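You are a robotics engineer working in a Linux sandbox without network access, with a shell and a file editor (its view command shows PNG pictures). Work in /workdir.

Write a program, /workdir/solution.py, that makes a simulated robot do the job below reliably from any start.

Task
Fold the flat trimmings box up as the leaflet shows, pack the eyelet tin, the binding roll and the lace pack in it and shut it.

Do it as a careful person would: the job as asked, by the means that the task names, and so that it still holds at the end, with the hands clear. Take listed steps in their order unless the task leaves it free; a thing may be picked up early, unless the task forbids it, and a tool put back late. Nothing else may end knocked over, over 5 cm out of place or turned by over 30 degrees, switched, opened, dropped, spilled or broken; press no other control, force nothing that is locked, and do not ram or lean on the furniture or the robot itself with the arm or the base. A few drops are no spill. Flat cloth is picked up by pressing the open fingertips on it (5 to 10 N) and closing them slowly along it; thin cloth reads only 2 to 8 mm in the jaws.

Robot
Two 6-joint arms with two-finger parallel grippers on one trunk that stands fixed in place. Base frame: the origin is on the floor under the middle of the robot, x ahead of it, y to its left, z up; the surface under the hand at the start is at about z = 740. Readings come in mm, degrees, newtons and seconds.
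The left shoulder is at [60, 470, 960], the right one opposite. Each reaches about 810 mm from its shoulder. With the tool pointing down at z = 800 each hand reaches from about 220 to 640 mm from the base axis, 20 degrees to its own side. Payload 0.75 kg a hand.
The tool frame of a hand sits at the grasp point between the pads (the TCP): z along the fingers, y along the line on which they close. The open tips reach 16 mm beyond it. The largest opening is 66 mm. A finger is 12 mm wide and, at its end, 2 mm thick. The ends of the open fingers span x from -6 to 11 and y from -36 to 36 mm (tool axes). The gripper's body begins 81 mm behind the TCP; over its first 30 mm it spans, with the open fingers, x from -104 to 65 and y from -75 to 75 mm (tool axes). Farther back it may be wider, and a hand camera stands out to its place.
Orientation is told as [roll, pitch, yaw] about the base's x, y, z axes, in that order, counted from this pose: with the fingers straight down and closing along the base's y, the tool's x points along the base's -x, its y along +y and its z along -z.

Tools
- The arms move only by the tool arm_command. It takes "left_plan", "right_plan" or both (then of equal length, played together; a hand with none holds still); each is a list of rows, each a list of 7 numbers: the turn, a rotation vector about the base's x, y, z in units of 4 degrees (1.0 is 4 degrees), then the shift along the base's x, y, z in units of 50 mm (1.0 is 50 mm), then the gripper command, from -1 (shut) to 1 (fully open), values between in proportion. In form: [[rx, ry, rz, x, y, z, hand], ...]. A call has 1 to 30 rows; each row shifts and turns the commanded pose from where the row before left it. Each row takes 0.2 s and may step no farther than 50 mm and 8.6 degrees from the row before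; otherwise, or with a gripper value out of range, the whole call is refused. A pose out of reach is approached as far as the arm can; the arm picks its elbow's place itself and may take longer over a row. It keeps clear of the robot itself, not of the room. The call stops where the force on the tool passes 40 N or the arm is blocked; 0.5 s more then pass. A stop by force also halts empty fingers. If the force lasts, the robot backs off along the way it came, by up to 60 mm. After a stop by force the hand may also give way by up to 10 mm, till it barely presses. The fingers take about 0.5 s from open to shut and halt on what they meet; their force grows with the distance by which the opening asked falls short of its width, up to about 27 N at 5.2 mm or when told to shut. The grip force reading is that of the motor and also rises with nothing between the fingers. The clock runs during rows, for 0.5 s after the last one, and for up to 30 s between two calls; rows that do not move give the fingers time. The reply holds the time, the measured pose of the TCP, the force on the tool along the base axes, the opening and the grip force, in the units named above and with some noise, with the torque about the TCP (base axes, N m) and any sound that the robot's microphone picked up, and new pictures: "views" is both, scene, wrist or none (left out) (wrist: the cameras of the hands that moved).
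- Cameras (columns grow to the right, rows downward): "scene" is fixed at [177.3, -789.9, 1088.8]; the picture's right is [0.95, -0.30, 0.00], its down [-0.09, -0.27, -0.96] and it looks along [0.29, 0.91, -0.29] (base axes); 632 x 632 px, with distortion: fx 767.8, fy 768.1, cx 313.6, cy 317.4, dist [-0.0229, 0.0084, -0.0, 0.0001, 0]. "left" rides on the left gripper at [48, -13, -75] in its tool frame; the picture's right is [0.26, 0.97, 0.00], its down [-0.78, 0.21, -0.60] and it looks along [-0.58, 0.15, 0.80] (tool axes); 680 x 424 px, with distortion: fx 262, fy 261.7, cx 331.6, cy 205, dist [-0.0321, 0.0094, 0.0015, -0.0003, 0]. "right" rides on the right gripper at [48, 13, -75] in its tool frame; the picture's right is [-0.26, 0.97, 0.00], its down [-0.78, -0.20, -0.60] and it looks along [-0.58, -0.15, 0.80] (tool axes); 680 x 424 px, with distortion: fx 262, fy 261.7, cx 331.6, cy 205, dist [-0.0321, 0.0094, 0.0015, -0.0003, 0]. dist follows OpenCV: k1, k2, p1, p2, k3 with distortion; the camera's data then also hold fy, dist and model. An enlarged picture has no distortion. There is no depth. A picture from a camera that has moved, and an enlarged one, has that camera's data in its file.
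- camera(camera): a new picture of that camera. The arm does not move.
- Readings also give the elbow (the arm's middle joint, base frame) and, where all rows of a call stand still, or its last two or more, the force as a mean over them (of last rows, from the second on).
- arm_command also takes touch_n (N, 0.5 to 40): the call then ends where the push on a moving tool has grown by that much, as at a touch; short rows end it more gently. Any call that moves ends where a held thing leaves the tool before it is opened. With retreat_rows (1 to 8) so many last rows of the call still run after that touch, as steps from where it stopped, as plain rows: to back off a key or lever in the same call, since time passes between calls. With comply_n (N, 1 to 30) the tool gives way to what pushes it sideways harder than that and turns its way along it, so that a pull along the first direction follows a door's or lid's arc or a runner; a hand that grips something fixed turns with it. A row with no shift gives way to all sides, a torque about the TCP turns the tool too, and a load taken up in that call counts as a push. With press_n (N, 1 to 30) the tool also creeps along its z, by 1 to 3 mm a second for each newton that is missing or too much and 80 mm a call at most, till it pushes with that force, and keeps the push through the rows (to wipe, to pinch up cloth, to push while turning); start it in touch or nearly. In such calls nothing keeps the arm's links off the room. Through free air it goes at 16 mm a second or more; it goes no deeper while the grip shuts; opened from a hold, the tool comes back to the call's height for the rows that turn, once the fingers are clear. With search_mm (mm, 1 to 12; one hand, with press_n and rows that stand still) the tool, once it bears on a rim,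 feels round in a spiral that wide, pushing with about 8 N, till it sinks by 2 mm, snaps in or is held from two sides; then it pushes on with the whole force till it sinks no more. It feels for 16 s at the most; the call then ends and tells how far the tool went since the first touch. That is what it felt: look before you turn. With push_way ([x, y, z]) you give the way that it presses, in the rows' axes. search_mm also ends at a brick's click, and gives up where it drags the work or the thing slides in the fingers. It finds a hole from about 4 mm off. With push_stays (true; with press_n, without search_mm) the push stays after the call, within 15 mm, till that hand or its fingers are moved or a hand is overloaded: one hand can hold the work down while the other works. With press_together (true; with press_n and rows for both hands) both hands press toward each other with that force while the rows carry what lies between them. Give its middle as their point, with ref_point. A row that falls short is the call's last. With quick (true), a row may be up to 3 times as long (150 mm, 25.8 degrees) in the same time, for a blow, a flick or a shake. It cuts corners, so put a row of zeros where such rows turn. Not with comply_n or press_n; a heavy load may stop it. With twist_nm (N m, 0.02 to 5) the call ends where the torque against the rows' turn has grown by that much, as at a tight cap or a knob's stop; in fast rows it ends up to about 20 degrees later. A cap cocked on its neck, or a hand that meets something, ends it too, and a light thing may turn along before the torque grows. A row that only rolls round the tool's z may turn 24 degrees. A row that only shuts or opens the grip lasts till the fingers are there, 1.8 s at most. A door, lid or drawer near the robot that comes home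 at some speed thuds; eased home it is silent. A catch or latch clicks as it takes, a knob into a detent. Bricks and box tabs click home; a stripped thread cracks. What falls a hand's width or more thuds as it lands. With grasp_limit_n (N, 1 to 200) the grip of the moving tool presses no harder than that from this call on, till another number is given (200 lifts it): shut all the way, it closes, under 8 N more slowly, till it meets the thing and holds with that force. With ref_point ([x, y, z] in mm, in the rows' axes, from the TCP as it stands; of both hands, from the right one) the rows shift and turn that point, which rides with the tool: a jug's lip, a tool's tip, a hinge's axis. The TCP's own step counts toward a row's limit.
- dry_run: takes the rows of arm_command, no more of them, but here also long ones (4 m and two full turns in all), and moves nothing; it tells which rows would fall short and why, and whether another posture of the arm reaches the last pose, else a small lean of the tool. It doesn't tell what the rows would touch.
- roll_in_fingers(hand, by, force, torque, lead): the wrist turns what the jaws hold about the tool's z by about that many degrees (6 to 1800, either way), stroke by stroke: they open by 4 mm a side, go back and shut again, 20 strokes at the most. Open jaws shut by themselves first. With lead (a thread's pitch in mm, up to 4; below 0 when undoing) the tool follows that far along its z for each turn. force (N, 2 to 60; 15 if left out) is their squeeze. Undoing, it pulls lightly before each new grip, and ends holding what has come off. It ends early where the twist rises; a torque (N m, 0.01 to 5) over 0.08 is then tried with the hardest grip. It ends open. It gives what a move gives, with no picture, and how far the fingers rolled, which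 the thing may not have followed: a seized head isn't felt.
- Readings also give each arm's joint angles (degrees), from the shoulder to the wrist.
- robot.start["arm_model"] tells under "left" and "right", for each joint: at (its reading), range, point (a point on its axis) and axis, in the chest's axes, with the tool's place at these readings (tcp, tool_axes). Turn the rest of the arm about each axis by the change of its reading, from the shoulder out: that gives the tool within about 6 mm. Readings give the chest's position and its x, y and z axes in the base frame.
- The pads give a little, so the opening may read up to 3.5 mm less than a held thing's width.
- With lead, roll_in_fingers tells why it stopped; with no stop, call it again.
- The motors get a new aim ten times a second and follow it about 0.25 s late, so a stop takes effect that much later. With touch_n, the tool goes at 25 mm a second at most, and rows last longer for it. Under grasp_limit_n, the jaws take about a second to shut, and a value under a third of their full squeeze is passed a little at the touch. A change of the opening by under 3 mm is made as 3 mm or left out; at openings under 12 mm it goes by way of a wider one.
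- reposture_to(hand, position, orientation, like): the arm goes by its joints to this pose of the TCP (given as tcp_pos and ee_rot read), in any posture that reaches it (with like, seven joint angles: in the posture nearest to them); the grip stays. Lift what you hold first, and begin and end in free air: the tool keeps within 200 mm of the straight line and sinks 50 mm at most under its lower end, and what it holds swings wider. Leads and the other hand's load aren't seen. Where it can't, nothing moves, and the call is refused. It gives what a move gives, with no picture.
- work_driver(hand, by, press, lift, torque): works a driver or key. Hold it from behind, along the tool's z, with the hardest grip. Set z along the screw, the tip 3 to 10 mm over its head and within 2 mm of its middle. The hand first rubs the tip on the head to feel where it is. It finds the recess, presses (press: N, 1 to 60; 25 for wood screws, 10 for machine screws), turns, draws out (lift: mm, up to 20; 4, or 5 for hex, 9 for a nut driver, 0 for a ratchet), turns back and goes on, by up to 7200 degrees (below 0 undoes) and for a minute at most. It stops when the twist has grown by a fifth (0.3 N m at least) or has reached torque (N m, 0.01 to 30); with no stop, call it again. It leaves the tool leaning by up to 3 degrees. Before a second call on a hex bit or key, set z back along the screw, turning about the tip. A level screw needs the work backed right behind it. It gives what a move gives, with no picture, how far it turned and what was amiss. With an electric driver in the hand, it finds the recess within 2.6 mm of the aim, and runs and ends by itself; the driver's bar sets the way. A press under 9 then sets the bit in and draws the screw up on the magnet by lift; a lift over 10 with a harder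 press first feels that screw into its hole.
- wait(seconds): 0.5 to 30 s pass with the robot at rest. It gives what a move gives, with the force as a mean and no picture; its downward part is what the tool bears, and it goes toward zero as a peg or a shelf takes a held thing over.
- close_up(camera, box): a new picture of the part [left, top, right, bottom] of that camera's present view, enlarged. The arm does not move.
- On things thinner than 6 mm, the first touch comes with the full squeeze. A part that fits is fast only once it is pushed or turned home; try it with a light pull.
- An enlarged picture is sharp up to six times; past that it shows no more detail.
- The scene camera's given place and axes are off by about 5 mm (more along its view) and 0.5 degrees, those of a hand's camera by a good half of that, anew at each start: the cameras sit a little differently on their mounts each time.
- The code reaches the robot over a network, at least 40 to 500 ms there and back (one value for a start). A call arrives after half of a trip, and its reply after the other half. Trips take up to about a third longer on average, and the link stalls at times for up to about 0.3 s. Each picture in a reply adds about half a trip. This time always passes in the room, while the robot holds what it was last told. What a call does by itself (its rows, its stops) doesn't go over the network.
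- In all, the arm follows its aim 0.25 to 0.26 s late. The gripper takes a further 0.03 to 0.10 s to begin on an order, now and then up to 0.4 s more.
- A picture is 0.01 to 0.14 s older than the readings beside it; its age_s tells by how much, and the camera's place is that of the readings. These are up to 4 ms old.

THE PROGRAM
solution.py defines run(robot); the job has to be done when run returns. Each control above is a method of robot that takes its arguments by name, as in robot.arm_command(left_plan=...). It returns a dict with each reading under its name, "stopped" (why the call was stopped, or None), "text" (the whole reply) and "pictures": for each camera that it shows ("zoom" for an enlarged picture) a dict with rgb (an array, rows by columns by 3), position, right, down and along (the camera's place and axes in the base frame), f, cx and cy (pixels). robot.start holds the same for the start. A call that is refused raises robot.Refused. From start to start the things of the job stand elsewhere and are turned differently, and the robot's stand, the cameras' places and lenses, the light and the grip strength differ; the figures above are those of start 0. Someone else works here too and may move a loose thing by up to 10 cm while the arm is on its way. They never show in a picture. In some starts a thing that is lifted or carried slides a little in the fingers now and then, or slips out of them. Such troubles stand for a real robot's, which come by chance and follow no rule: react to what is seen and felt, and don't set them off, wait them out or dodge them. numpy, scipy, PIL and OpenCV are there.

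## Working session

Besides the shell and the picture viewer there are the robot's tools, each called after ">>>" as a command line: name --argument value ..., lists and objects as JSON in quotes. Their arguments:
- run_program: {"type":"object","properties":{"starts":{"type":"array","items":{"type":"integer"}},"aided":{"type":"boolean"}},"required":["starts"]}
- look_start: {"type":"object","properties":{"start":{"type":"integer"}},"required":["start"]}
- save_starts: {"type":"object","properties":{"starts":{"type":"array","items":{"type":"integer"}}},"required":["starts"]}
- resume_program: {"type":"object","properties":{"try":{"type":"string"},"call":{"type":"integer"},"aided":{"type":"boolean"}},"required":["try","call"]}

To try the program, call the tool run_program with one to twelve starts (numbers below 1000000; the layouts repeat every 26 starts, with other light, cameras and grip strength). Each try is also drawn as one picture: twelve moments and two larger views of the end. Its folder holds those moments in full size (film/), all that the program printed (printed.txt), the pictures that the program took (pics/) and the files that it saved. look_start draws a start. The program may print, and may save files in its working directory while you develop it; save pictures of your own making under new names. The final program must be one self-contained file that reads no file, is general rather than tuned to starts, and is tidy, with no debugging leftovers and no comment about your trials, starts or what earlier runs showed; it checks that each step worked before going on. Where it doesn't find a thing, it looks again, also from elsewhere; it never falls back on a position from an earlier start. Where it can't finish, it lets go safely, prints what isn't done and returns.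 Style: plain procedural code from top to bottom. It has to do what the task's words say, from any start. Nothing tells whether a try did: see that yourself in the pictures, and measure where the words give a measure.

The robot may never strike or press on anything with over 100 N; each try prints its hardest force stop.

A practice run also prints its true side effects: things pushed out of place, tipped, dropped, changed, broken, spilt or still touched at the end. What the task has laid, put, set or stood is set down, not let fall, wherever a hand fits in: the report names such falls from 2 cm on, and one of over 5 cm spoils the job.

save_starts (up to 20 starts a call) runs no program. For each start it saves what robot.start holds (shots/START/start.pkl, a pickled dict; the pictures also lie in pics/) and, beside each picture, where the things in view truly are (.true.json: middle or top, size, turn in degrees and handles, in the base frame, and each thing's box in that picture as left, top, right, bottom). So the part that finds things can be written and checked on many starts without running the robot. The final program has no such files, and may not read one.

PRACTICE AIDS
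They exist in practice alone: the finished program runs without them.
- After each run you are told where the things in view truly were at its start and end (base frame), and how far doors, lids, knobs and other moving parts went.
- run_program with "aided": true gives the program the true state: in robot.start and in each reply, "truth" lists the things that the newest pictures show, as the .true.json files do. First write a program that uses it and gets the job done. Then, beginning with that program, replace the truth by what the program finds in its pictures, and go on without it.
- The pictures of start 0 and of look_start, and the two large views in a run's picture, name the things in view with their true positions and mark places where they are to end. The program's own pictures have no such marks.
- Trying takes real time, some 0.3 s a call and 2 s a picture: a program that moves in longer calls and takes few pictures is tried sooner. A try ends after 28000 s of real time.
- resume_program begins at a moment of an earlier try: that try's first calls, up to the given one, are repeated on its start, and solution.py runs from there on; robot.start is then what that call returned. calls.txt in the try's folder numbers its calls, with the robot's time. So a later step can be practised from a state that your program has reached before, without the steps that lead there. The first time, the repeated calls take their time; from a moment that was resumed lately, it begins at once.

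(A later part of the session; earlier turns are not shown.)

```bash
cd /workdir/dev; wc -l p*.py; cat p6_pack.py
```

```text
  360 p1_core.py
  204 p2_box.py
  338 p3_vision.py
  161 p4_look.py
  548 p5_fold.py
  206 p6_pack.py
  209 p7_run.py
   74 p9_dev.py
   12 ped.py
 2112 total
# ---------------------------------------------------------------- moving the things

def outline_of(name, place):
    """Spheres (x, y, z, radius) that hold a thing at a place (x, y, turn)."""
    spread = np.linspace(-1, 1, 5) * (PACK_LENGTH - WIDTH[PACK] + 8) / 2 if name == PACK else [0]
    return np.array([(*(place[:2] + s * rz(place[2])[:2, 0]), TABLE + 8, WIDTH[name] / 2 + (name == PACK)) for s in spread])


def others_than(name):
    return np.concatenate([outline_of(other, S.things[other]) for other in S.things if other != name] + [[[0, 0, 0, 0]]])


def is_inside(p):
    u, v, _ = in_box(np.r_[p[:2], TABLE])
    return abs(u) < 88 and abs(v) < 66


def route(place, target):
    """The stops (x, y, lift) on a thing's way: low over the table and round the lid, high only over the box's wall."""
    stops = [(place, 28), (target, 28)]
    if is_inside(target) and not is_inside(place):
        (_, v, _), (u_end, v_end, _) = in_box(np.r_[place[:2], 0]), in_box(np.r_[target[:2], 0])
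        detour = [at(u_end, -125)] if v < -100 else [at(185, min(v, 260)), at(185, 130)] * int(v > 130) + [at(148, v_end)]
        stops = [(place, 28), *[(p, 28) for p in detour], (detour[-1], 54), (target, 54)]
    return np.array([(*p[:2], lift) for p, lift in [(place, CARD * is_inside(place)), *stops, (target, CARD * is_inside(target))]])


def carrying(stops, R, gap, swivel):
    """The hand's poses at these stops; it has done its turn before it crosses the wall."""
    z = 3.5 + corner_rise(R) + abs(R[2, 1]) * gap / 2
    offset = np.r_[R[:2, 2] * (10 - z), TABLE + z]
    lengths = np.cumsum(np.r_[0, norm(np.diff(stops[:, :2], axis=0), axis=1)])
    turns = [rz(swivel * t) for t in np.clip(lengths / (lengths[max(2, len(stops) - 4)] + 1e-6), 0, 1)]
    return [(p + T @ offset, T @ R) for p, T in zip(stops, turns)]


def finely(path, step=50, swivel=30):
    """A path of poses with more poses in between; its turns are about the vertical."""
    poses = path[:1]
    for (a, A), (b, B) in zip(path, path[1:]):
        spin = turn_between(A, B)
        poses += [(a + (b - a) * t, turn(*spin * t) @ A) for t in np.linspace(0, 1, int(max(norm(b - a) / step, norm(spin) / swivel)) + 2)[1:]]
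    return poses


def finger_edges(p, R, gap):
    """Small spheres along the outer edges of the tapering fingers."""
    depth = np.arange(4, 80, 7.0)
    edge = np.c_[1 + 0.15 * depth, gap / 2 - 3 + 0.28 * depth, -depth]
    points = np.concatenate([edge * [x, y, 1] for x in (1, -1) for y in (1, -1)])
    return np.c_[points @ R.T + p, np.full(len(points), 6)]


def plan_grasp(name, target, closings):
    """The best way to take a thing to a target, where the fingers are to close along one of those azimuths.

    Returns its score, the hand, its axes and opening at the thing and its turn on the way."""
    place = S.things[name]
    h, stops = "left" if (place[1] + target[1]) > 0 else "right", route(place, target)
    card = box_points(FINE_COVER)
    tops = [(x + r * part * cos(a), y + r * part * sin(a), z + 11)
            for x, y, z, r in others_than(name) for part in (0.3, 0.65, 1) for a in range(0, 360, 12)]
    obstacles = KDTree(np.r_[card[card[:, 2] > TABLE + 8], tops])

    def clearance(p, R, gap):
        hand = np.r_[finger_edges(p, R, gap), balls(h, p, R, gap)[8:]]
        return (obstacles.query(hand[:, :3])[0] - hand[:, 3]).min() - 3

    def grasp(along, lean, flip, start, end):
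        e, skew = rz(start)[:, 0], abs(cos(start - place[2])) if name == PACK else 0
        gap = min(66, WIDTH[name] + (10 if is_inside(place) else 20) + 25 * skew)
        return grip(e, lean, np.cross(UP, e), along, flip), gap, wrap(end - start)

    def score(*option):
        R, gap, swivel = grasp(*option)
        path = carrying(stops, R, gap, swivel)
        worst = min(room(h, *path[1]), room(h, *path[-2]))
        if worst > -3:
            way_there = finely(path[1:])
            jump = abs(np.diff([joints_for(h, *x)[5] for x in way_there])).max()
            worst = min(worst, 90 - jump, *[room(h, *x) for x in way_there], clearance(*path[0], gap))
            if worst > -3:
                worst = min(worst, *[clearance(*x, WIDTH[name] + 7) for x in way_there])
        return worst

    if name == PACK:
        options = [(along, lean, flip, place[2] + side + skew, end) for along in (0, 10, 20, 30, 38) for lean in (0, 8, -8, 14, -14)
                   for skew in (0, 12, -12, 24, -24) for side in (90, -90) for flip in (1, -1) for end in closings]
        options.sort(key=lambda x: x[0] + 3 * abs(x[1]) + 200 * abs(cos(x[3] - place[2])))
    else:
        options = [(along, 0, flip, end + swivel, end) for along in (0, 10, 20, 30, 38) for swivel in sorted(range(-150, 151, 15), key=abs)
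                   for flip in (1, -1) for end in closings]
    option = choose(options, score, 3)
    note("grasp", name, option, score(*option))  #dev
    return score(*option), h, *grasp(*option)


def pick_up(name, target, closings):
    """Takes a thing, after a last look at it from just above; tells the hand and its path to the target."""
    for _ in range(4):
        _, h, R, gap, swivel = plan_grasp(name, target, closings)
        before = S.things[name]
        travel(h, carrying(route(before, target), R, gap, swivel)[0][0] - 75 * R[:, 2], R, 66, height=850)
        found = sight(full_view(h), name, CARD * is_inside(before))
        note("hover", name, before, found, S.truth.get(name, {}).get("centre"))  #dev
        if found is None:
            find_thing(name)
            continue
        S.things[name] = found
        if norm(found[:2] - before[:2]) < 10 and (name != PACK or abs(sin(found[2] - before[2])) < 0.12):
            break
    else:
        raise Trouble(f"the {name} doesn't stay put")
    (p, _), *path = carrying(route(found, target), R, gap, swivel)
    move(h, (p + 22 * UP, R, gap), step=15)
    settle(h)
    glide(h, p)
    if pose(h)[0][2] > p[2] + 5:
        raise Trouble(f"a finger has come down on the {name}")
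    S.held = h
    move(h, fingers(0), STAY, STAY, STAY, grasp_limit_n=16)
    note("took", name, opening(h), pose(h)[0] - p)  #dev
    if abs(opening(h) - WIDTH[name] + 1) > 5:
        raise Trouble(f"the {name} was missed")
    return h, path


def lower(h, p, inward):
    """Sets what is held down at p; where it catches on the way, it tries again farther inward. Tells the shift."""
    bias = S.bias[h]
    for shift in (ZERO, 0.15 * inward, 0.3 * inward):
        S.bias[h] = bias
        move(h, (pose(h)[0] + 15 * UP,) if shift.any() else STAY, (p + shift + 12 * UP,), step=6)
        glide(h, p + shift)
        if pose(h)[0][2] < p[2] + 6:
            break
    move(h, pushing(-2 * UP), STAY)
    return shift


def bring(name, target, closings):
    """Carries a thing to a target and sets it down."""
    h, (lifted, *on_the_way, above, (down, R)) = pick_up(name, target, closings)
    move(h, lifted, step=6)
    for poses in (on_the_way, [above]):
        if poses:
            move(h, *poses, step=15)
            settle(h)
    shift = lower(h, down, (at(0, 0) - down) * [1, 1, 0] if is_inside(target) else ZERO)
    note("set", name, opening(h), pose(h)[0] - down, shift)  #dev
    if abs(opening(h) - WIDTH[name]) > 8:
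        raise Trouble(f"the {name} has slipped out")
    S.held, S.things[name] = None, np.r_[(target + shift)[:2], azimuth(R[:, 1]) + 90]
    move(h, fingers(WIDTH[name] + 7), STAY, pushing(ZERO), (pose(h)[0] + 60 * UP,), step=8, grasp_limit_n=200)


def work_area(first):
    """Points of the table that the box covers at this station, at the later ones and on the way to them."""
    flat = np.concatenate(list(COVER.values()))
    points, box = [], S.est["box"]
    for index, place in list(enumerate(stations()))[first:]:
        if index >= FOR_LID:
            flat = flat[flat[:, 1] > -90]
        shift = np.r_[place[:2] - box[:2], wrap(place[2] - box[2])]
        points += [flat @ box_axes(box + shift * t).T + [*(box + shift * t)[:2], TABLE] for t in np.linspace(0.15, 1, 4)]
        box = place
    return np.concatenate(points)


def put_aside(name, area):
    """Sets a thing on the nearest free spot of its side of the table, within easy reach."""
    place = S.things[name]
    h, blocked = "left" if place[1] > 0 else "right", np.r_[area, box_points()]

    def cost(spot):
        outline = outline_of(name, spot)
        margin = min(outline[:, 0].min() - S.front, outline[:, 1].min() - S.ends[0], S.ends[1] - outline[:, 1].max()) - outline[0, 3]
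        shortfall = max(0, 52 - apart(outline, blocked), 35 - apart(outline, others_than(name)), 2 * (20 - margin))
        return 30 * shortfall + norm(spot[:2] - place[:2]) + max(0, spot[0] - 480)

    yaws = (0, 45 * SIDE[h], -45 * SIDE[h]) if name == PACK else (0,)
    spots = [np.array([x, y * SIDE[h], yaw]) for x in range(330, 561, 15) for y in range(200, 451, 15) for yaw in yaws]
    spot = min(spots, key=cost)
    note("aside", name, place, spot, cost(spot))  #dev
    bring(name, spot, [spot[2] + 90, spot[2] - 90] if name == PACK else range(-180, 180, 45))
    find_thing(name)


def slot(name):
    """A thing's place in the box: the pack lies along the wall on the right, the tin and the roll beside it."""
    u, v = {TIN: (35, 23), ROLL: (-35, 23), PACK: (0, -25)}[name]
    return at(u, v * S.mirror)


def is_packed(name):
    place = S.things[name]
    askew = name == PACK and abs(rz(place[2])[:, 0] @ way(0, 1)) > 0.3
    return norm(place[:2] - slot(name)[:2]) < 13 and not askew


def pack(name):
    across = [90] if name == PACK else [0, 20, -20, 35, -35, 50, -50]
    closings = [azimuth(way(1, 0)) + skew + side for skew in across for side in (0, 180)]
    if plan_grasp(name, slot(name), closings)[0] < -1 and not is_inside(S.things[name]):
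        put_aside(name, box_points())
    bring(name, slot(name), closings)
```

```bash
cd /workdir/dev; cat p7_run.py; cat build.sh
```

```text
# ---------------------------------------------------------------- the job

def draw_back(h):
    """Takes a hand up and home by plain commands, wherever it has got to."""
    step = (15 * UP + 5 * unit((shoulder(h) - pose(h)[0]) * [1, 1, 0])) / 50
    for _ in range(5):
        if pose(h)[0][2] < TABLE + 140:
            call("arm_command", views="none", **{h + "_plan": [[0, 0, 0, *map(float, step), S.gap[h] / 33 - 1]] * 4})
    command_joints(h, joints_for(h, home(h), reaching(h, home(h))))


def let_go():
    """After trouble: sets down what is held, opens the fingers a little and draws both hands back."""
    def attempt(*steps):
        for step in steps:
            with contextlib.suppress(Trouble):
                return step()

    def set_down(h):
        p, R = pose(h)
        move(h, (p, R, None, ZERO), (np.r_[p[:2], TABLE + 4 + CARD * is_inside(p) + corner_rise(R)],), step=5)

    def back_off(h):
        p, R = pose(h)
        move(h, (p, R, None, ZERO), fingers(S.gap[h]), STAY, (p - 30 * R[:, 2] + 25 * UP,), step=8, grasp_limit_n=200)
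        park(h)

    h, S.held = S.held, None
    if h and opening(h) > 15:
        attempt(lambda: set_down(h), lambda: set_down(h))
    for h in sorted(set(HANDS) - S.idle | S.lost, key=lambda h: (norm(S.goal[h][2]), h)):
        S.gap[h] = min(66, opening(h) + 10) if opening(h) > 1 else 0
        attempt(lambda: back_off(h), lambda: back_off(h), lambda: draw_back(h), lambda: draw_back(h))


def repeat(what, done, step, look, tries=4):
    """Does a step and looks at the outcome, again and again till it is done."""
    for _ in range(tries):
        if done():
            return
        try:
            note("==", what)  #dev
            step()
        except Trouble as trouble:
            print(f"{what}: {trouble}")
            note("TROUBLE", trouble)  #dev
            let_go()
        look()
    if not done():
        raise Trouble(f"could not {what}")


def move_box(index, slack=1):
    """Brings the box to one of its stations, having cleared the table for this and the later ones."""
    place = stations()[index]
    if lies_at(place, slack):
        return
    note_things(overview())
    area, flat = work_area(index), angle("far side") < 60
    for name in WIDTH if not S.packed else ():
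        repeat(f"put the {name} aside", lambda: apart(outline_of(name, S.things[name]), area) > (35 if flat else 20),
               lambda: put_aside(name, area), see)
    slide = drag_blank if flat else slide_by_wall
    repeat("move the box", lambda: lies_at(place), lambda: slide(place), see)


def fold_up(name, station, least, top, asides, hands, spots):
    """Folds a panel up from the table till it stays at the least angle; the first of the hands bends it over."""
    tops = [top]

    def step():
        move_box(station, slack=1.5)
        if angle(name) < 10:
            start_crease(name, asides[0], hands)
        else:
            if angle(name) > least - 20:
                tops.append(min(tops[-1] + 8, 170))
            bend_over(name, asides[1], hands[0], spots, tops[-1])

    repeat(f"fold the {name} up", lambda: angle(name) > least, step, lambda: see(*beyond(name)), tries=8)


def fold_sides():
    fold_up("far side", FOR_FAR, 80, 147, (25, 17), [lid_hand()], [(-10, -45, 90), (-30, -45, 90)])
    fold_up("near side", FOR_NEAR, 80, 147, (-48, -34), [front_hand()], [(10, 25, 90), (10, 25, 0), (30, 45, 90)])


def fold_ears():
    def step():
        move_box(STATION[s], slack=1.5)
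        fold_ear(s, end)

    for s, end, name in ((NEAR, 1, "near back ear"), (NEAR, -1, "near front ear"), (FAR, 1, "far back ear"), (FAR, -1, "far front ear")):
        repeat(f"fold the {name} in", lambda: angle(name) > 74, step, lambda: see(name), tries=5)


def lock_front():
    def step():
        if angle("front wall") < 20:
            fold_ears()
        move_box(FOR_FAR, slack=2)
        bend = angle("wall top") + angle("inner wall")
        if angle("front wall") > 35:
            roll_front()
        elif bend > 42:
            raise_front()
        elif bend > 7:
            crease_wall_top()
        else:
            start_wall_top()

    guesses = [dict(zip(FRONT, angles)) for angles in
               ((0, 0, 0), (0, 14, 0), (0, 20, 15), (0, 40, 5), (0, 40, 28), (25, 35, 20), (48, 25, 14), (50, 45, 25), (51, 55, 55), (89, 88, 92))]
    repeat("lock the front wall", lambda: S.clicks and angle("front wall") > 80,
           step, lambda: see(guesses=guesses), tries=10)
    S.est = folded(S.est, {"front wall": 89, "wall top": 88, "inner wall": 92, "near front ear": 90, "far front ear": 90})
    S.hidden = {"inner wall", "near front ear", "far front ear"}
    S.fixed = {*FRONT, *S.hidden}


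def fold_lid():
    lid, front = lid_hand(), front_hand()
    fold_up("near wing", FOR_LID, 88, 161, (0, 0), [front, lid], [(30, 200, 0), (30, 200, 90), (50, 210, 90)])
    fold_up("far wing", FOR_LID, 88, 161, (15, 15), [lid, front], [(-15, 150, 0), (-15, 150, 90), (-30, 130, 90)])
    fold_up("flap", FOR_LID, 50, 113, (20, 20), [lid, front], [(0, 155, 90), (0, 135, 90), (0, 155, 0)])


def lift_lid():
    def step():
        move_box(FOR_PACKING, slack=2)
        if angle("back wall") + angle("lid") < 14:
            start_back_wall()
        else:
            push_back_wall()

    move_box(FOR_PACKING)
    repeat("raise the back wall", lambda: angle("back wall") > 30, step, lambda: see("back wall", "lid"), tries=5)


def pack_things():
    def look(name):
        see()
        if name not in note_things(S.views):
            find_thing(name)

    note_things(overview())
    for _ in range(3):
        for name in WIDTH:
            repeat(f"pack the {name}", lambda: is_packed(name), lambda: pack(name), lambda: look(name), tries=5)
    if not all(is_packed(name) for name in WIDTH):
        raise Trouble("the things don't stay in their places")
    S.packed = True


def shut_box():
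    def is_tucked():
        return angle("back wall") > 80 and angle("back wall") + angle("lid") > 160

    def is_flush():
        flush, ajar = [overlap(S.views, folded(S.est, {"lid": total - angle("back wall")})) for total in (180, 172)]
        note("flush", flush - ajar)  #dev
        return flush > ajar

    def step():
        if is_tucked():
            press_lid()
        else:
            move_box(FOR_PACKING, slack=2)
            shut_lid()

    guesses = [{"back wall": back, "lid": lid, "flap": flap} for back, lid, flap in
               ((42, 0, 60), (48, 15, 60), (50, 35, 65), (55, 50, 70), (70, 65, 70), (86, 82, 90), (87, 93, 87))]
    repeat("shut the lid", lambda: is_tucked() and is_flush(), step, lambda: see("back wall", "lid", guesses=guesses), tries=5)


def find_everything():
    for camera in CAMERAS:
        learn_camera(camera, S.robot.start["pictures"][camera])
    for h in HANDS:
        command_joints(h, read_joints(h))
    views = find_blank()
    S.front, *S.ends = find_table(views)
    note_things(views)
    note("table", S.front, S.ends, S.things)  #dev
    for name in WIDTH:
        if name not in S.things:
            find_thing(name)


def run(robot):
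    vars(S).update(robot=robot, reply=robot.start, clicks=0, mirror=1, held=None, packed=False, lens={}, things={}, tried={}, fixed=set(), hidden=set(), lost=set(),
                   idle=set(HANDS), command={}, goal={}, bias={}, gap=dict.fromkeys(HANDS, 66))
    S.est = {"box": np.array([440.0, -57, 0]), **{name: np.zeros(1) for name in FOLDS},
             **{h + " joints": np.zeros(6) for h in HANDS}, **{camera + " camera": np.zeros(6) for camera in CAMERAS}}
    steps = [("finding the blank and the things", find_everything), ("the sides", fold_sides), ("the ears", fold_ears),
             ("the front wall", lock_front), ("the lid's flaps", fold_lid), ("the back wall", lift_lid),
             ("packing", pack_things), ("shutting", shut_box)]
    first = begin(robot)  #dev
    for index, (_, step) in enumerate(steps):
        if not first <= index <= LAST: continue  #dev
        S.stage = index  #dev
        try:
            step()
        except Trouble as trouble:
            let_go()
            print(f"Stopped: {trouble}. Not done: {', '.join(what for what, _ in steps[index:])}.")
            note("GAVE UP", trouble)  #dev
            return
    print("The box is folded, packed and shut.")
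#!/bin/bash
# usage: build.sh [final] | build.sh 'python lines appended'
cd /workdir/dev
if [ "$1" = final ]; then
  for f in p1_core p2_box p3_vision p4_look p5_fold p6_pack p7_run; do grep -v '#dev$' $f.py; printf '\n\n'; done | python3 -c "import sys,re; s=sys.stdin.read(); print(re.sub(r'\n{4,}','\n\n\n',s).rstrip())" > ../solution.py
else
  for f in p1_core p2_box p3_vision p4_look p5_fold p6_pack p7_run p9_dev; do cat $f.py; printf '\n\n'; done > ../solution.py
  printf '%s\n' "$@" >> ../solution.py
fi
python3 -m py_compile ../solution.py && rm -rf ../__pycache__; wc -l ../solution.py
```

```bash
cd /workdir/dev; cat p5_fold.py
```

```text
# ---------------------------------------------------------------- holding and shifting the box

def lid_hand():
    return HANDS[S.mirror < 0]


def front_hand():
    return HANDS[S.mirror > 0]


def holding_pose(h, p, roll=90):
    R = reaching(h, p, roll * SIDE[h])
    return p + corner_rise(R) * UP, R


def hold(h, u, v, roll=90, force=19):
    """Presses the shut fingertips on a spot of card that lies on the table."""
    p, R = holding_pose(h, at(u, v, CARD), roll)
    travel(h, p + 25 * UP, R, 0)
    move(h, (p,), pushing(-force * UP), step=6)


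def lift_off(*hands):
    go({h: [(pose(h)[0], None, None, ZERO), (pose(h)[0] + 25 * UP,)] for h in hands}, step=8)


def pinch_wall(h, p, R, force=0):
    """Takes an upright wall between the fingers and pushes it down with that force."""
    travel(h, p + 45 * UP, R, 44)
    settle(h)
    move(h, (p,), step=8)
    move(h, fingers(0), STAY, STAY, pushing(-force * UP), grasp_limit_n=200)
    if not 1 < opening(h) < 13:
        raise Trouble("the wall was missed")


def release_wall(h):
    move(h, (pose(h)[0], None, None, ZERO), fingers(36), STAY, (pose(h)[0] + 50 * UP,), step=12)


def hold_for(h, spots, options, poses, purpose=None):
    """Holds the box down with the other hand so that this one has room for its poses, and tells the option chosen."""
    def score(option, spot):
        holder = holding_pose(OTHER[h], at(*spot[:2], CARD), spot[2])
        other = balls(OTHER[h], *holder, 0)
        return min(room(OTHER[h], *holder, other=NOBODY), room_along(h, poses(*option), other))

    option, spot = choose([(option, spot) for option in options for spot in spots], score, 4, purpose)
    note("hold_for", option, spot)  #dev
    hold(OTHER[h], *spot)
    return option


FOR_FAR, FOR_NEAR, FOR_LID, FOR_PACKING = range(4)
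STATION = {FAR: FOR_FAR, NEAR: FOR_NEAR}


def stations():
    """The places of the box at which the hands reach its far half, its near half, the lid's flaps and its inside well."""
    places = (398, -22, 24), (max(440, S.front + 135), -55, 20), (max(475, S.front + 216), -50, 33), (420, -25, 30)
    return [np.array([x, y * S.mirror, 90 + (yaw - 90) * S.mirror]) for x, y, yaw in places]


def shift_to(place):
    shift = place - S.est["box"]
    return np.r_[shift[:2], wrap(shift[2])]


def lies_at(place, slack=1):
    return (abs(shift_to(place)) < slack * np.array([8, 14, 4])).all()


def carried(p, shift):
    """Where a point of the box comes to when the box is shifted and turned."""
    return at(0, 0) + np.r_[shift[:2], 0] + rz(shift[2]) @ (p - at(0, 0))


def drag_blank(place):
    """Slides the flat blank to a place with a fingertip of each hand; they go a little farther, as the card lags behind."""
    shift, lid, front = shift_to(place), lid_hand(), front_hand()
    goal, shift = S.est["box"] + shift, shift + np.clip(0.3 * shift, [-12, -25, -10], [12, 25, 10])

    def score(lid_spot, front_spot):
        worst = 99
        for t in (0, 0.5, 1):
            a, b = holding_pose(lid, carried(at(*lid_spot, CARD), t * shift)), holding_pose(front, carried(at(*front_spot, CARD), t * shift))
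            worst = min(worst, room(lid, *a, other=balls(front, *b, 0)), room(front, *b, other=balls(lid, *a, 0)),
                        (min(a[0][0], b[0][0]) - S.front - 15) / 3)
        return worst

    spots = dict(zip((lid, front), choose([((u, v), (w, -100)) for u, v in ((60, 150), (60, 200), (20, 170), (100, 180), (113, 90))
                                           for w in (0, 40, -40, 70)], score)))
    for h in spots:
        hold(h, *spots[h], force=13)
    start = {h: pose(h)[0] for h in HANDS}
    count = int(max(norm(carried(start[h], shift) - start[h]) for h in HANDS) / 12) + 1
    push = {h: 3 * unit(carried(start[h], shift / 10) - start[h]) for h in HANDS}
    for k in range(1, count + 6):
        aim = {h: carried(start[h], shift * min(k / count, 1)) for h in HANDS}
        go({h: [(aim[h], holding_pose(h, aim[h])[1], 0, push[h] - 13 * UP)] for h in HANDS}, step=6)
        lag = {h: (aim[h] - pose(h)[0]) * [1, 1, 0] for h in HANDS}
        line = unit(aim["left"] - aim["right"])
        stretch = (lag["left"] - lag["right"]) @ line / 2 * line
        if k >= count and max(norm(lag[h] - SIDE[h] * stretch) for h in HANDS) < 3:
            break
        for h in HANDS:
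            force = (push[h] + 0.6 * np.linalg.solve(softness(h), lag[h] - SIDE[h] * stretch)) * [1, 1, 0]
            push[h] = force * min(1, 8 / norm(force))
    lift_off(*HANDS)
    S.est["box"] = goal


def slide_by_wall(place):
    """Slides the box to a place by its front wall or, till that is made, by its far side."""
    shift = shift_to(place)
    if "front wall" in S.fixed:
        h, p, e, t = front_hand(), at(0, -65.7, 25), way(0, -1), way(-1, 0)
    else:
        h, p, e, t = lid_hand(), at(91.5, 25, 20), way(1, 0), way(0, 1)
    R, = choose([(grip(e, 0, t, along, flip),) for along in (20, 25, 15, 30, 10, 35, 40) for flip in (1, -1)],
                lambda R: room_along(h, [(p, R, 30), (carried(p, shift), rz(shift[2]) @ R, 30)]), 6)
    pinch_wall(h, p, R)
    p, count = np.r_[pose(h)[0][:2], p[2]], int(max(norm(shift[:2]) / 15, abs(shift[2]) / 5)) + 1
    move(h, *[(carried(p, shift * t), rz(shift[2] * t) @ R) for t in np.linspace(0, 1, count + 1)], step=10, swivel=3)
    settle(h)
    S.est["box"] = S.est["box"] + shift
    release_wall(h)


# ---------------------------------------------------------------- folding

def hinge_of(name, aside=0):
    """A point on the hinge of a panel that lies flat, the panel's outward direction and that of its hinge."""
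    panel = PANELS[name]
    along = abs(panel.out[[1, 0, 2]])
    return at(*(panel.hinge + aside * along)[:2]), way(*panel.out), way(*along)


def lift_edge(h, hinge, e, t, along, flip, width, tilt):
    """Starts a crease: one fingertip stands behind it while the other takes the panel's edge and rolls it up.

    The jaws are never asked to close so far that the standing fingertip could slide onto the panel."""
    inset = min(12, 58 - width)
    gap = width + inset + 7

    def about(c, lean, span, asked=None):
        R = grip(e, lean, t, along, flip)
        return between(c, R, -e, span), R, asked

    c = hinge - inset * e + (CARD + 6 * sin(along)) * UP
    high = c + (gap * sin(7) - CARD) * UP
    travel(h, *about(high + 22 * UP, 7, gap, gap))
    move(h, about(high + 5 * UP, 7, gap), step=5)
    settle(h)
    move(h, about(high, 7, gap), pushing(-10 * UP), STAY, STAY, step=3)
    table = finger(h, e)[2]
    move(h, about(c, 2.6, gap), about(c, -2, gap), pushing(-21 * UP), STAY, swivel=2.5)
    c = finger(h, -e)
    level = -2 + np.degrees((finger(h, e)[2] - table) / gap)
    move(h, about(c, level, gap), STAY, swivel=2.5)
    move(h, *[about(c + 0.6 * max(0, d - 7) * e, level + 0.04 * d, gap - min(d, 7 + 0.6 * (d - 7)), gap - d) for d in (3.5, 7, 10.5)],
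         STAY, STAY)
    move(h, pushing(-21 * UP - 3 * e), fingers(width - 2), STAY, STAY, grasp_limit_n=13)
    note("lift", h, along, flip, "table", table - TABLE - 6 * sin(along), "level", level, "edge", (finger(h, e) - hinge) @ e - width, "behind", opening(h) - width)  #dev
    c, behind = finger(h, -e), np.clip(opening(h) - width, 0, 15)
    move(h, *[about(c, lean, behind * cos(lean) + np.sqrt(width**2 - (behind * sin(lean)) ** 2)) for lean in np.linspace(0, -tilt, 7)[1:]],
         STAY, swivel=2.5)
    note("gap", opening(h) - width, S.reply[h + "_gripper_force"])  #dev
    c, gap = finger(h, -e), opening(h) + 8
    move(h, about(c, -tilt, gap, gap), pushing(ZERO), about(c + 15 * swing(-e, 50), -tilt, gap), grasp_limit_n=200)


def start_crease(name, aside, hands):
    hinge, e, t = hinge_of(name, aside)
    width = PANELS[name].width

    def score(option):
        h, s, along, flip = option
        return room_along(h, [(hinge + 15 * e + z * UP, grip(e, lean, s * t, along, flip), width + 15)
                              for lean, z in ((7, 28), (0, 3), (-18, 9), (-36, 16))])

    options = [((h, s, along, flip),) for along in (0, 10, 20, 25, 30) for h in hands for s in (1, -1) for flip in (1, -1)]
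    (h, s, along, flip), = choose(options, score, 6, "start " + name)
    lift_edge(h, hinge, e, s * t, along, flip, width, 36)
    S.est = folded(S.est, {name: 16})


def bend_over(name, aside, h, spots, top):
    """Gets a fingertip under a raised panel and bends it over to the angle top, from where it springs back."""
    hinge, e, t = hinge_of(name, aside)
    width, gap = PANELS[name].width, 30

    def sweep(a, R):
        n, corner = swing(e, a + 90), 6 * abs(R[2, 0])
        radius = width - np.interp(a, [0, 30, 60], [6, 7, 11])
        return between(hinge + radius * swing(e, a) + CARD / 2 * (UP - n) + corner * abs(n[2]) * UP, R, e, gap), R, n

    def low(r, z, R):
        return between(hinge + (width + r) * e + (z + 6 * abs(R[2, 0])) * UP, R, e, gap)

    def poses(s, along, flip):
        R = grip(e, 24, s * t, along, flip)
        return [(low(25, 5, R), R, gap)] + [(*sweep(a, R)[:2], gap) for a in (10, 90, top)]

    s, along, flip = hold_for(h, spots, [(s, along, flip) for along in (0, 10, 20, 25, 30, 35) for s in (1, -1) for flip in (1, -1)], poses)
    R, first = grip(e, 24, s * t, along, flip), max(8, angle(name) - 22)
    if first > 12:
        travel(h, sweep(first, R)[0] - 40 * R[:, 2], R, gap)
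        move(h, sweep(first, R)[:2], step=8)
    else:
        travel(h, low(25, 14, R), R, gap, height=810)
        move(h, (low(19, 5, R),), step=3)
        glide(h, low(7, 3, R))
        glide(h, low(-5, 3, R))
    push = crank(h, lambda a: sweep(a, R), [first, *[a for a in (18, 30, 45, 60, 75, 90, 105, 118, 130, 140, 150) if first < a < top - 6], top - 5])
    for force in np.arange(push, 19, 1.5):
        p, _, n = sweep(top + 2, R)
        move(h, (p, R, None, force * n), STAY)
        d = finger(h, e) - hinge - (CARD / 2 + 6 * abs(R[2, 0] * n[2])) * UP
        reached = azimuth([d @ e, d[2]]) + np.degrees(CARD / 2 / norm([d @ e, d[2]]))
        if reached > top:
            break
    note("bent", name, push, force, reached)  #dev
    call("wait", seconds=3)
    rest = 0.62 * (top - 7)
    move(h, *[(*sweep(a, R)[:2], None, ZERO) for a in np.linspace(top - 15, rest - 16, 5)], (sweep(rest - 16, R)[0] + 40 * UP,), step=8)
    S.est = folded(S.est, {name: rest})
    park(h)
    lift_off(OTHER[h])


# The corners of the shut fingertips, and the ways in which the fingers' edges run from them.
SHUT_TIP = np.array([(6 * x, 2 * y, 0) for x in (1, -1) for y in (1, -1)])
SHUT_EDGES = np.array([(0.15 * x, 0.28 * y, -1) for x in (1, -1) for y in (1, -1)])


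def fold_ear(s, end):
    """Swings an ear round behind its wall with the shut fingertips, while the other hand holds the box."""
    name, top = WHICH[s] + ("back ear" if end > 0 else "front ear"), 149
    h, out, inward = lid_hand() if end > 0 else front_hand(), way(0, end), way(-s, 0)
    first = min(angle(name), 60) - 16

    def sweep(a, R):
        n = cos(a) * inward - sin(a) * out
        corners, edges = SHUT_TIP @ R.T, SHUT_EDGES @ R.T
        standoff = CARD / 2 + (np.r_[corners, corners + edges * 23 / edges[:, 2:]] @ n).max()
        return at(91.5 * s, 65.7 * end, 15) + (38 if end > 0 else 44) * (cos(a) * out + sin(a) * inward) - standoff * n, R, n

    def poses(along, lean, flip):
        R = grip(out, lean, -inward, along, flip)
        return [(sweep(first, R)[0] - 40 * R[:, 2], R)] + [sweep(a, R)[:2] for a in (first, 0, 45, 90, 120, top)]

    if end > 0:
        options = [(along, lean, flip) for along, lean in ((20, 15), (20, 20), (17, 20), (25, 15), (14, 23)) for flip in (1, -1)]
        along, lean, flip = hold_for(h, [(-10, -45, 90), (20, -45, 90)], options, poses, name)
    else:
        def score(option, holder):
            pinch = at(91.5 * s, 36, 20), grip(way(s, 0), 0, way(0, 1), *holder)
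            other = balls(OTHER[h], *pinch, 3)
            return min(room(OTHER[h], *pinch, 44, NOBODY), room_along(h, poses(*option), other))

        options = [(along, lean, flip) for along in (20, 10, 0, -10, -20, -25, -30, -35) for lean in (15, 8) for flip in (1, -1)]
        holders = [(along, flip) for along in ((0, 10, 20) if s == NEAR else (15, 25)) for flip in (1, -1)]
        (along, lean, flip), holder = choose([(option, holder) for option in options for holder in holders], score, 2.5, name)
        note("ear", along, lean, flip, holder)  #dev
        pinch_wall(OTHER[h], at(91.5 * s, 36, 20), grip(way(s, 0), 0, way(0, 1), *holder), 6)
        S.est["box"] = S.est["box"] + np.r_[way(in_box(pose(OTHER[h])[0])[0] - 91.5 * s, 0)[:2], 0]
    R = grip(out, lean, -inward, along, flip)
    travel(h, sweep(first, R)[0] - 40 * R[:, 2], R, 0)
    move(h, sweep(first, R)[:2], step=8)
    crank(h, lambda a: sweep(a, R), [*np.arange(first + 14, top - 5, 14), top, top], 0.3, 0.003, 4)
    call("wait", seconds=3)
    move(h, *[(*sweep(a, R)[:2], None, ZERO) for a in (120, 95, 70)], (sweep(70, R)[0] - 45 * R[:, 2],), step=8)
    S.est = folded(S.est, {name: 86})
    park(h)
    if end > 0:
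        lift_off(OTHER[h])
    else:
        release_wall(OTHER[h])


def start_wall_top():
    hinge, e, t = hinge_of("wall top", 14)
    lift_edge(front_hand(), hinge, e, -t, 20, 1, PANELS["wall top"].width + PANELS["inner wall"].width, 40)
    S.est = folded(S.est, {"wall top": 13})


def crease_wall_top():
    """Holds the front wall flat and pushes the inner wall up close to its root, so that the wall top's crease must give way.

    The lower finger does it with its pad, along which the card's edge slides freely."""
    h, e, gap = front_hand(), way(0, -1), 44
    R = grip(e, 45, way(-1, 0), 25)

    def under(v, z):
        return between(at(-27, v, z + 6 * abs(R[2, 0])), R, e, gap)

    hold(OTHER[h], 6, -92, force=22)
    travel(h, under(-182, 14), R, gap, height=810)
    move(h, (under(-175, 5),), step=3)
    glide(h, under(-166, 3))
    glide(h, under(-154, 3))
    holder = pose(OTHER[h])[0]
    follow(h, [(under(v, z), R, gap, push * swing(-e, 30))
               for v, z, push in ((-147, 8, 0), (-141, 13, 0.5), (-133, 15, 1), (-126, 14, 2), (-121, 14, 3))])
    for force in np.arange(norm(S.goal[h][2]), 16, 1.5):
        move(h, (under(-114, 19), R, gap, force * swing(-e, 15)), STAY, step=3)
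        trace(h, "ramp", force, (pose(OTHER[h])[0] - holder) @ -e)  #dev
        if (pose(h)[0] - under(-115, 19) - (pose(OTHER[h])[0] - holder)) @ e < 0:
            break
    move(h, (pose(h)[0], None, None, ZERO), (under(-150, 22),), (under(-178, 45),), step=8)
    S.est = folded(S.est, {"wall top": 40, "inner wall": 20})
    park(h)
    lift_off(OTHER[h])


def raise_front():
    """Lifts the front wall by the inner wall till it stands; from there it springs half way back."""
    h, e, first = front_hand(), way(0, -1), max(angle("front wall"), 0)
    bend = angle("wall top") + angle("inner wall")

    def lifted(front):
        total = min(bend + first + 0.65 * (front - first), 97)
        root = at(0, -69, CARD / 2) + 43.1 * swing(e, front) + 6.7 * swing(e, front + 0.6 * (total - front))
        return root + 22 * swing(e, total), grip(e, 90 - total, way(-1, 0), 20)

    hold(OTHER[h], 40, 15, force=22)
    p, R = lifted(first)
    travel(h, p - 45 * R[:, 2], R, 34)
    move(h, (p,), step=8)
    move(h, fingers(0), STAY, STAY)
    if opening(h) < 1:
        raise Trouble("the inner wall was missed")
    move(h, *[(*lifted(front), None, 3 * swing(e, front + 90)) for front in np.linspace(first, 88, 9)[1:]], STAY, STAY, step=8)
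    trace(h, "top")  #dev
    p, R = lifted(52)
    move(h, (*lifted(70), None, ZERO), (p, R), fingers(36), STAY, (p - 45 * R[:, 2],), step=12)
    S.est = folded(S.est, {"front wall": 48, "wall top": 25, "inner wall": 14})
    park(h)
    lift_off(OTHER[h])


# Angles of front wall, wall top and inner wall; how far from the edge the upper finger bears; lean; opening; push.
FRONT_ROLL = [(68, 37, 18, 27, 45, 46, 2), (83, 50, 22, 26, 45, 44, 3), (87, 72, 30, 22, 38, 37, 3), (89, 90, 40, 17, 24, 36, 2),
              (89, 92, 55, 10, 8, 40, 1), (89, 92, 62, 3, 0, 42, 1)]
FRONT = ("front wall", "wall top", "inner wall")


def rolled(front, top, inner, inset, lean, gap, push):
    """The point of a path at which the upper finger bears on the inner wall as in a row of this table."""
    e, total = way(0, -1), front + top + inner
    R, n = grip(e, lean, way(-1, 0), 25), -swing(e, total + 90)
    edge = at(0, -69, CARD / 2) + 43.1 * swing(e, front) + 6.7 * swing(e, front + top) + 41.2 * swing(e, total)
    c = (edge - inset * swing(e, max(total, 112 - lean)) + 1.8 * n + 2 * np.clip((200 - total) / 60, 0, 1) * e
         + 6 * sin(25) * max(n[2], 0) * UP)
    return between(c, R, -e, gap), R, gap, -push * n


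def roll_front():
    """Rolls the front wall over the ears and pinches the inner wall home till its tabs click."""
    h, e, t, along = front_hand(), way(0, -1), way(-1, 0), 25
    now = [angle(name) for name in FRONT]
    rows = [(*now, 26, 45, 46, 0), *[row for row in FRONT_ROLL if sum(row[:3]) > min(sum(now) + 15, 180)]]
    hold(OTHER[h], 0, 35, force=16)
    p, R, gap, _ = rolled(*rows[0])
    out = swing(e, sum(now) - 90)
    travel(h, p + 22 * out + 8 * UP, R, gap, height=810)
    move(h, (p + 10 * out,), step=6)
    follow(h, [rolled(*keyframe(rows, k)) for k in np.arange(0, len(rows) - 0.4, 0.5)])
    move(h, (at(0, -65.7, 9), grip(e, 0, t, along), 42, ZERO))
    for _ in range(4):
        move(h, fingers(0), *[STAY] * 7)
        trace(h, "pinch", S.clicks)  #dev
        if opening(h) < 10:
            break
    if 1 < opening(h) < 10:
        seat_tabs(h)
    move(h, fingers(max(30, opening(h) + 8)), STAY, (pose(h)[0] + 60 * UP,), step=10, grasp_limit_n=200)
    S.est = folded(S.est, dict(zip(FRONT, (89, 88, 92))))
    park(h)
    lift_off(OTHER[h])


def seat_tabs(h):
    """Strokes the inner wall down with a light pinch till its tabs click into the floor, and once more."""
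    for stroke in range(4):
        p, locked = np.r_[pose(h)[0][:2], TABLE + 22], S.clicks
        move(h, fingers(13), (p,), step=5)
        move(h, fingers(0), STAY, STAY, grasp_limit_n=9)
        move(h, (p - 12 * UP, None, None, -19 * UP), STAY, STAY, pushing(ZERO), step=4)
        trace(h, "dragged", S.clicks)  #dev
        if locked and stroke:
            break


def lid_point(back, lid, r, out=0):
    """A point so far along the lid and so far out from it, at these angles of back wall and lid."""
    e = way(0, 1)
    return at(0, 69, CARD / 2) + 43.1 * swing(e, back) + r * swing(e, back + lid) + out * swing(e, back + lid - 90)


def sideways_options(alongs):
    return [(s, along, flip) for along in alongs for s in (1, -1) for flip in (1, -1)]


def start_back_wall():
    """Lifts the lid by its flap to start the back wall's crease; a pull along the lid keeps the lid's own crease straight."""
    h, e = lid_hand(), way(0, 1)

    def by_flap(back, s, along, flip):
        lean = 12 - back / 2
        return lid_point(back, min(back, 8), 128.1) + 14 * swing(e, 90 - lean), grip(e, lean, way(s, 0), along, flip)

    hold(OTHER[h], 0, -15, force=22)
    option = choose(sideways_options((0, 10, 20)), lambda *x: room_along(h, [(*by_flap(back, *x), 34) for back in (0, 20, 40, 58)]), 6)
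    p, R = by_flap(0, *option)
    travel(h, p - 45 * R[:, 2], R, 34)
    move(h, (p,), step=8)
    move(h, fingers(0), STAY, STAY)
    if opening(h) < 1:
        raise Trouble("the flap was missed")
    move(h, *[(*by_flap(back, *option), None, 3.5 * swing(e, back)) for back in (5, 10, 20, 30, 40, 50, 58)], step=12)
    trace(h, "top")  #dev
    move(h, *[(*by_flap(back, *option), None, ZERO) for back in (40, 27)], step=12)
    p, R = by_flap(27, *option)
    move(h, fingers(40), STAY, (p - 45 * R[:, 2],), step=12)
    S.est = folded(S.est, {"back wall": 20})
    park(h)
    lift_off(OTHER[h])


def push_back_wall():
    """Pushes the back wall upright from behind: by the lid's far end or, where the lid is creased, close to its root."""
    h, e, now = lid_hand(), way(0, 1), (angle("back wall"), angle("lid"))

    def behind(back, lid, inset, s, along, flip):
        return lid_point(back, lid, 128.1, 1.5) - inset * swing(e, max(67, back + lid)), grip(e, 45, way(s, 0), along, flip)

    if now[1] < 13:
        rows = [(back, min(now[1] + (back - now[0]) / 2, 10), np.interp(back, [20, 60, 90], [26, 18, 10]))
                for back in (*np.linspace(now[0], 92, 6), 92, 92, 80, 65, 50)]
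    else:
        rows = [(*now, 26), (now[0] + 6, 64 - now[0], 26), (now[0] + 8, 64 - now[0], 108), (50, 35, 108), (70, 35, 108),
                (92, 30, 108), (92, 30, 108), (70, 30, 108), (35, 30, 108)]
    hold(OTHER[h], 0, -30, force=18)
    option = choose(sideways_options((0, 10, 20, 25)), lambda *x: room_along(h, [behind(*row, *x) for row in rows[:-3]]), 6)
    path = [behind(*row, *option) for row in rows]
    travel(h, path[0][0] + 35 * e, path[0][1], 0)
    move(h, *path[:-3], step=8)
    move(h, *path[-3:], (path[-1][0] + 35 * e,), step=12)
    S.est = folded(S.est, {"back wall": 42})
    park(h)
    lift_off(OTHER[h])


# Angles of back wall and lid; how far along the lid the upper finger bears; lean; opening. The back wall has to stand
# before the lid comes over, or the wings land on the ears: a lid that is creased already is pushed close to its root.
LID_SWING = [(70, 6, 100, 45, 55), (85, 10, 70, 45, 65), (90, 18, 50, 45, 65), (90, 35, 50, 44, 65), (90, 48, 55, 43, 65), (90, 55, 60, 43, 65)]
CREASED_LID_SWING = [(70, 56, 19, 45, 36), (88, 60, 19, 45, 36), (90, 58, 38, 44, 48), LID_SWING[-1]]


def hold_front_wall(h):
    R, = choose([(grip(way(-1, 0), lean, way(0, -1), along, flip),) for along in (50, 45) for lean in (0, 10, 20) for flip in (1, -1)],
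                lambda R: room(h, at(0, -60, 50), R))
    p = at(0, -60, 46 + corner_rise(R))
    travel(h, p + 15 * UP, R, 0)
    settle(h)
    move(h, (p,), pushing(-15 * UP), step=5)


def shut_lid():
    """Brings the lid over with one hand, then tucks the flap in and presses the lid down with the other."""
    h, front, e = lid_hand(), front_hand(), way(0, 1)

    def round_corner(back, lid, r, lean, gap, s, along, flip):
        R, total = grip(e, lean, way(s, 0), along, flip), back + lid
        c = (lid_point(back, lid, 128.1, 1.5) - (128.1 - r) * swing(e, max(67, total)) + 6 * sin(along) * max(-cos(total), 0) * UP
             + 2 * np.clip((135 - total) / 45, 0, 1) * swing(e, total - 90))
        return between(c, R, -e, gap), R, gap

    now = angle("back wall"), angle("lid")
    first, table = ((105, 45, 25), LID_SWING) if now[1] < 25 else ((20, 45, 36), CREASED_LID_SWING)
    rows = [(*now, *first), *[row for row in table if row[0] > min(now[0] + 3, 87)]]
    hold_front_wall(front)
    option = choose([(1, 20, -1)] + sideways_options((0, 10, 20, 25)), lambda *x: room_along(h, [round_corner(*row, *x) for row in rows]), 6)
    p, R, gap = round_corner(*rows[0], *option)
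    travel(h, p + 38 * e, R, gap, height=880)
    move(h, (p,), step=8)
    for k in range(1, len(rows)):
        move(h, *[round_corner(*keyframe(rows, x), *option) for x in (k - 0.5, k)], step=8)
        settle(h, 1)
        trace(h, "swing")  #dev
    move(h, pushing(-2 * UP))
    move(front, (pose(front)[0], None, None, ZERO), (pose(front)[0] + way(0, -50, 30),), step=8)
    S.est = folded(S.est, {"back wall": 90, "lid": 55})
    travel(front, *aimed(front, at(0, -20, 60), 170, 45, 280, 0), 66, height=860)
    if not fit_views([close_view(camera, box_points(), 25) for camera in (front, "scene")], ("lid", "flap")) or angle("lid") < 40:
        raise Trouble("the lid has not come over")
    if ABORT and S.tried.setdefault("abort", []).append(1) is None and len(S.tried["abort"]) == 1: raise Trouble("abort")  #dev
    tuck_flap(front)
    move(h, (S.goal[h][0] + way(0, 40, 40), None, None, ZERO), step=8)
    leave_lid(front)


def leave_lid(h):
    call("wait", seconds=3)
    move(h, pushing(ZERO), (pose(h)[0] + 50 * UP,), step=4)
    S.est = folded(S.est, {"back wall": 87, "lid": 93, "flap": 87})


def press_lid():
    """Presses a lid whose flap is tucked in down flush with the walls."""
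    h = front_hand()
    p, R = holding_pose(h, at(0, -38, 45))
    travel(h, p + 45 * UP, R, 0)
    move(h, (p, None, None, -3 * UP), step=4)
    settle(h)
    leave_lid(h)


def tuck_flap(h):
    """Cups the lid's front edge: the lower finger swings the flap in, the upper one takes the lid down and stays on it.

    The finger aims at angles well past the upright, as the lid and the whole box give way to it."""
    e, t, back, first, along = way(0, 1), way(-1, 0), angle("back wall"), angle("lid"), 20
    R = grip(-e, 45, t, along)

    def cupped(lid, flap, r, gap):
        total = back + lid + flap
        return between(lid_point(back, lid, 128.1) + r * swing(e, total) + 2.5 * swing(e, total - 90), R, -e, gap), R, swing(e, total + 90)

    p, _, n = cupped(first, angle("flap"), 27, 37)
    travel(h, p - 27 * n, R, 37, height=850)
    move(h, (p - 10 * n,), step=6)
    settle(h)
    push = crank(h, lambda flap: cupped(first, flap, 27, 37), [*np.arange(angle("flap"), 117, 12), 122], 0.4, 0.028, 6)
    for lid in np.linspace(first, 168 - back, 6)[1:]:
        p, _, n = cupped(lid, 135, 22, 26)
        move(h, (p, R, 26, push * e - 1.5 * UP), step=4)
        trace(h, "down", lid)  #dev
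    c = finger(h, e)
    for lean, gap in ((30, 31), (15, 41), (-3, 50)):
        R = grip(-e, lean, t, along)
        move(h, (between(c, R, e, gap), R, gap, -2 * UP), swivel=4)
        trace(h, "off flap", lean)  #dev
    move(h, (between(np.r_[c[:2], TABLE + 47.5], R, e, gap),), STAY, step=3)
    settle(h)
    trace(h, "pressed")  #dev
```

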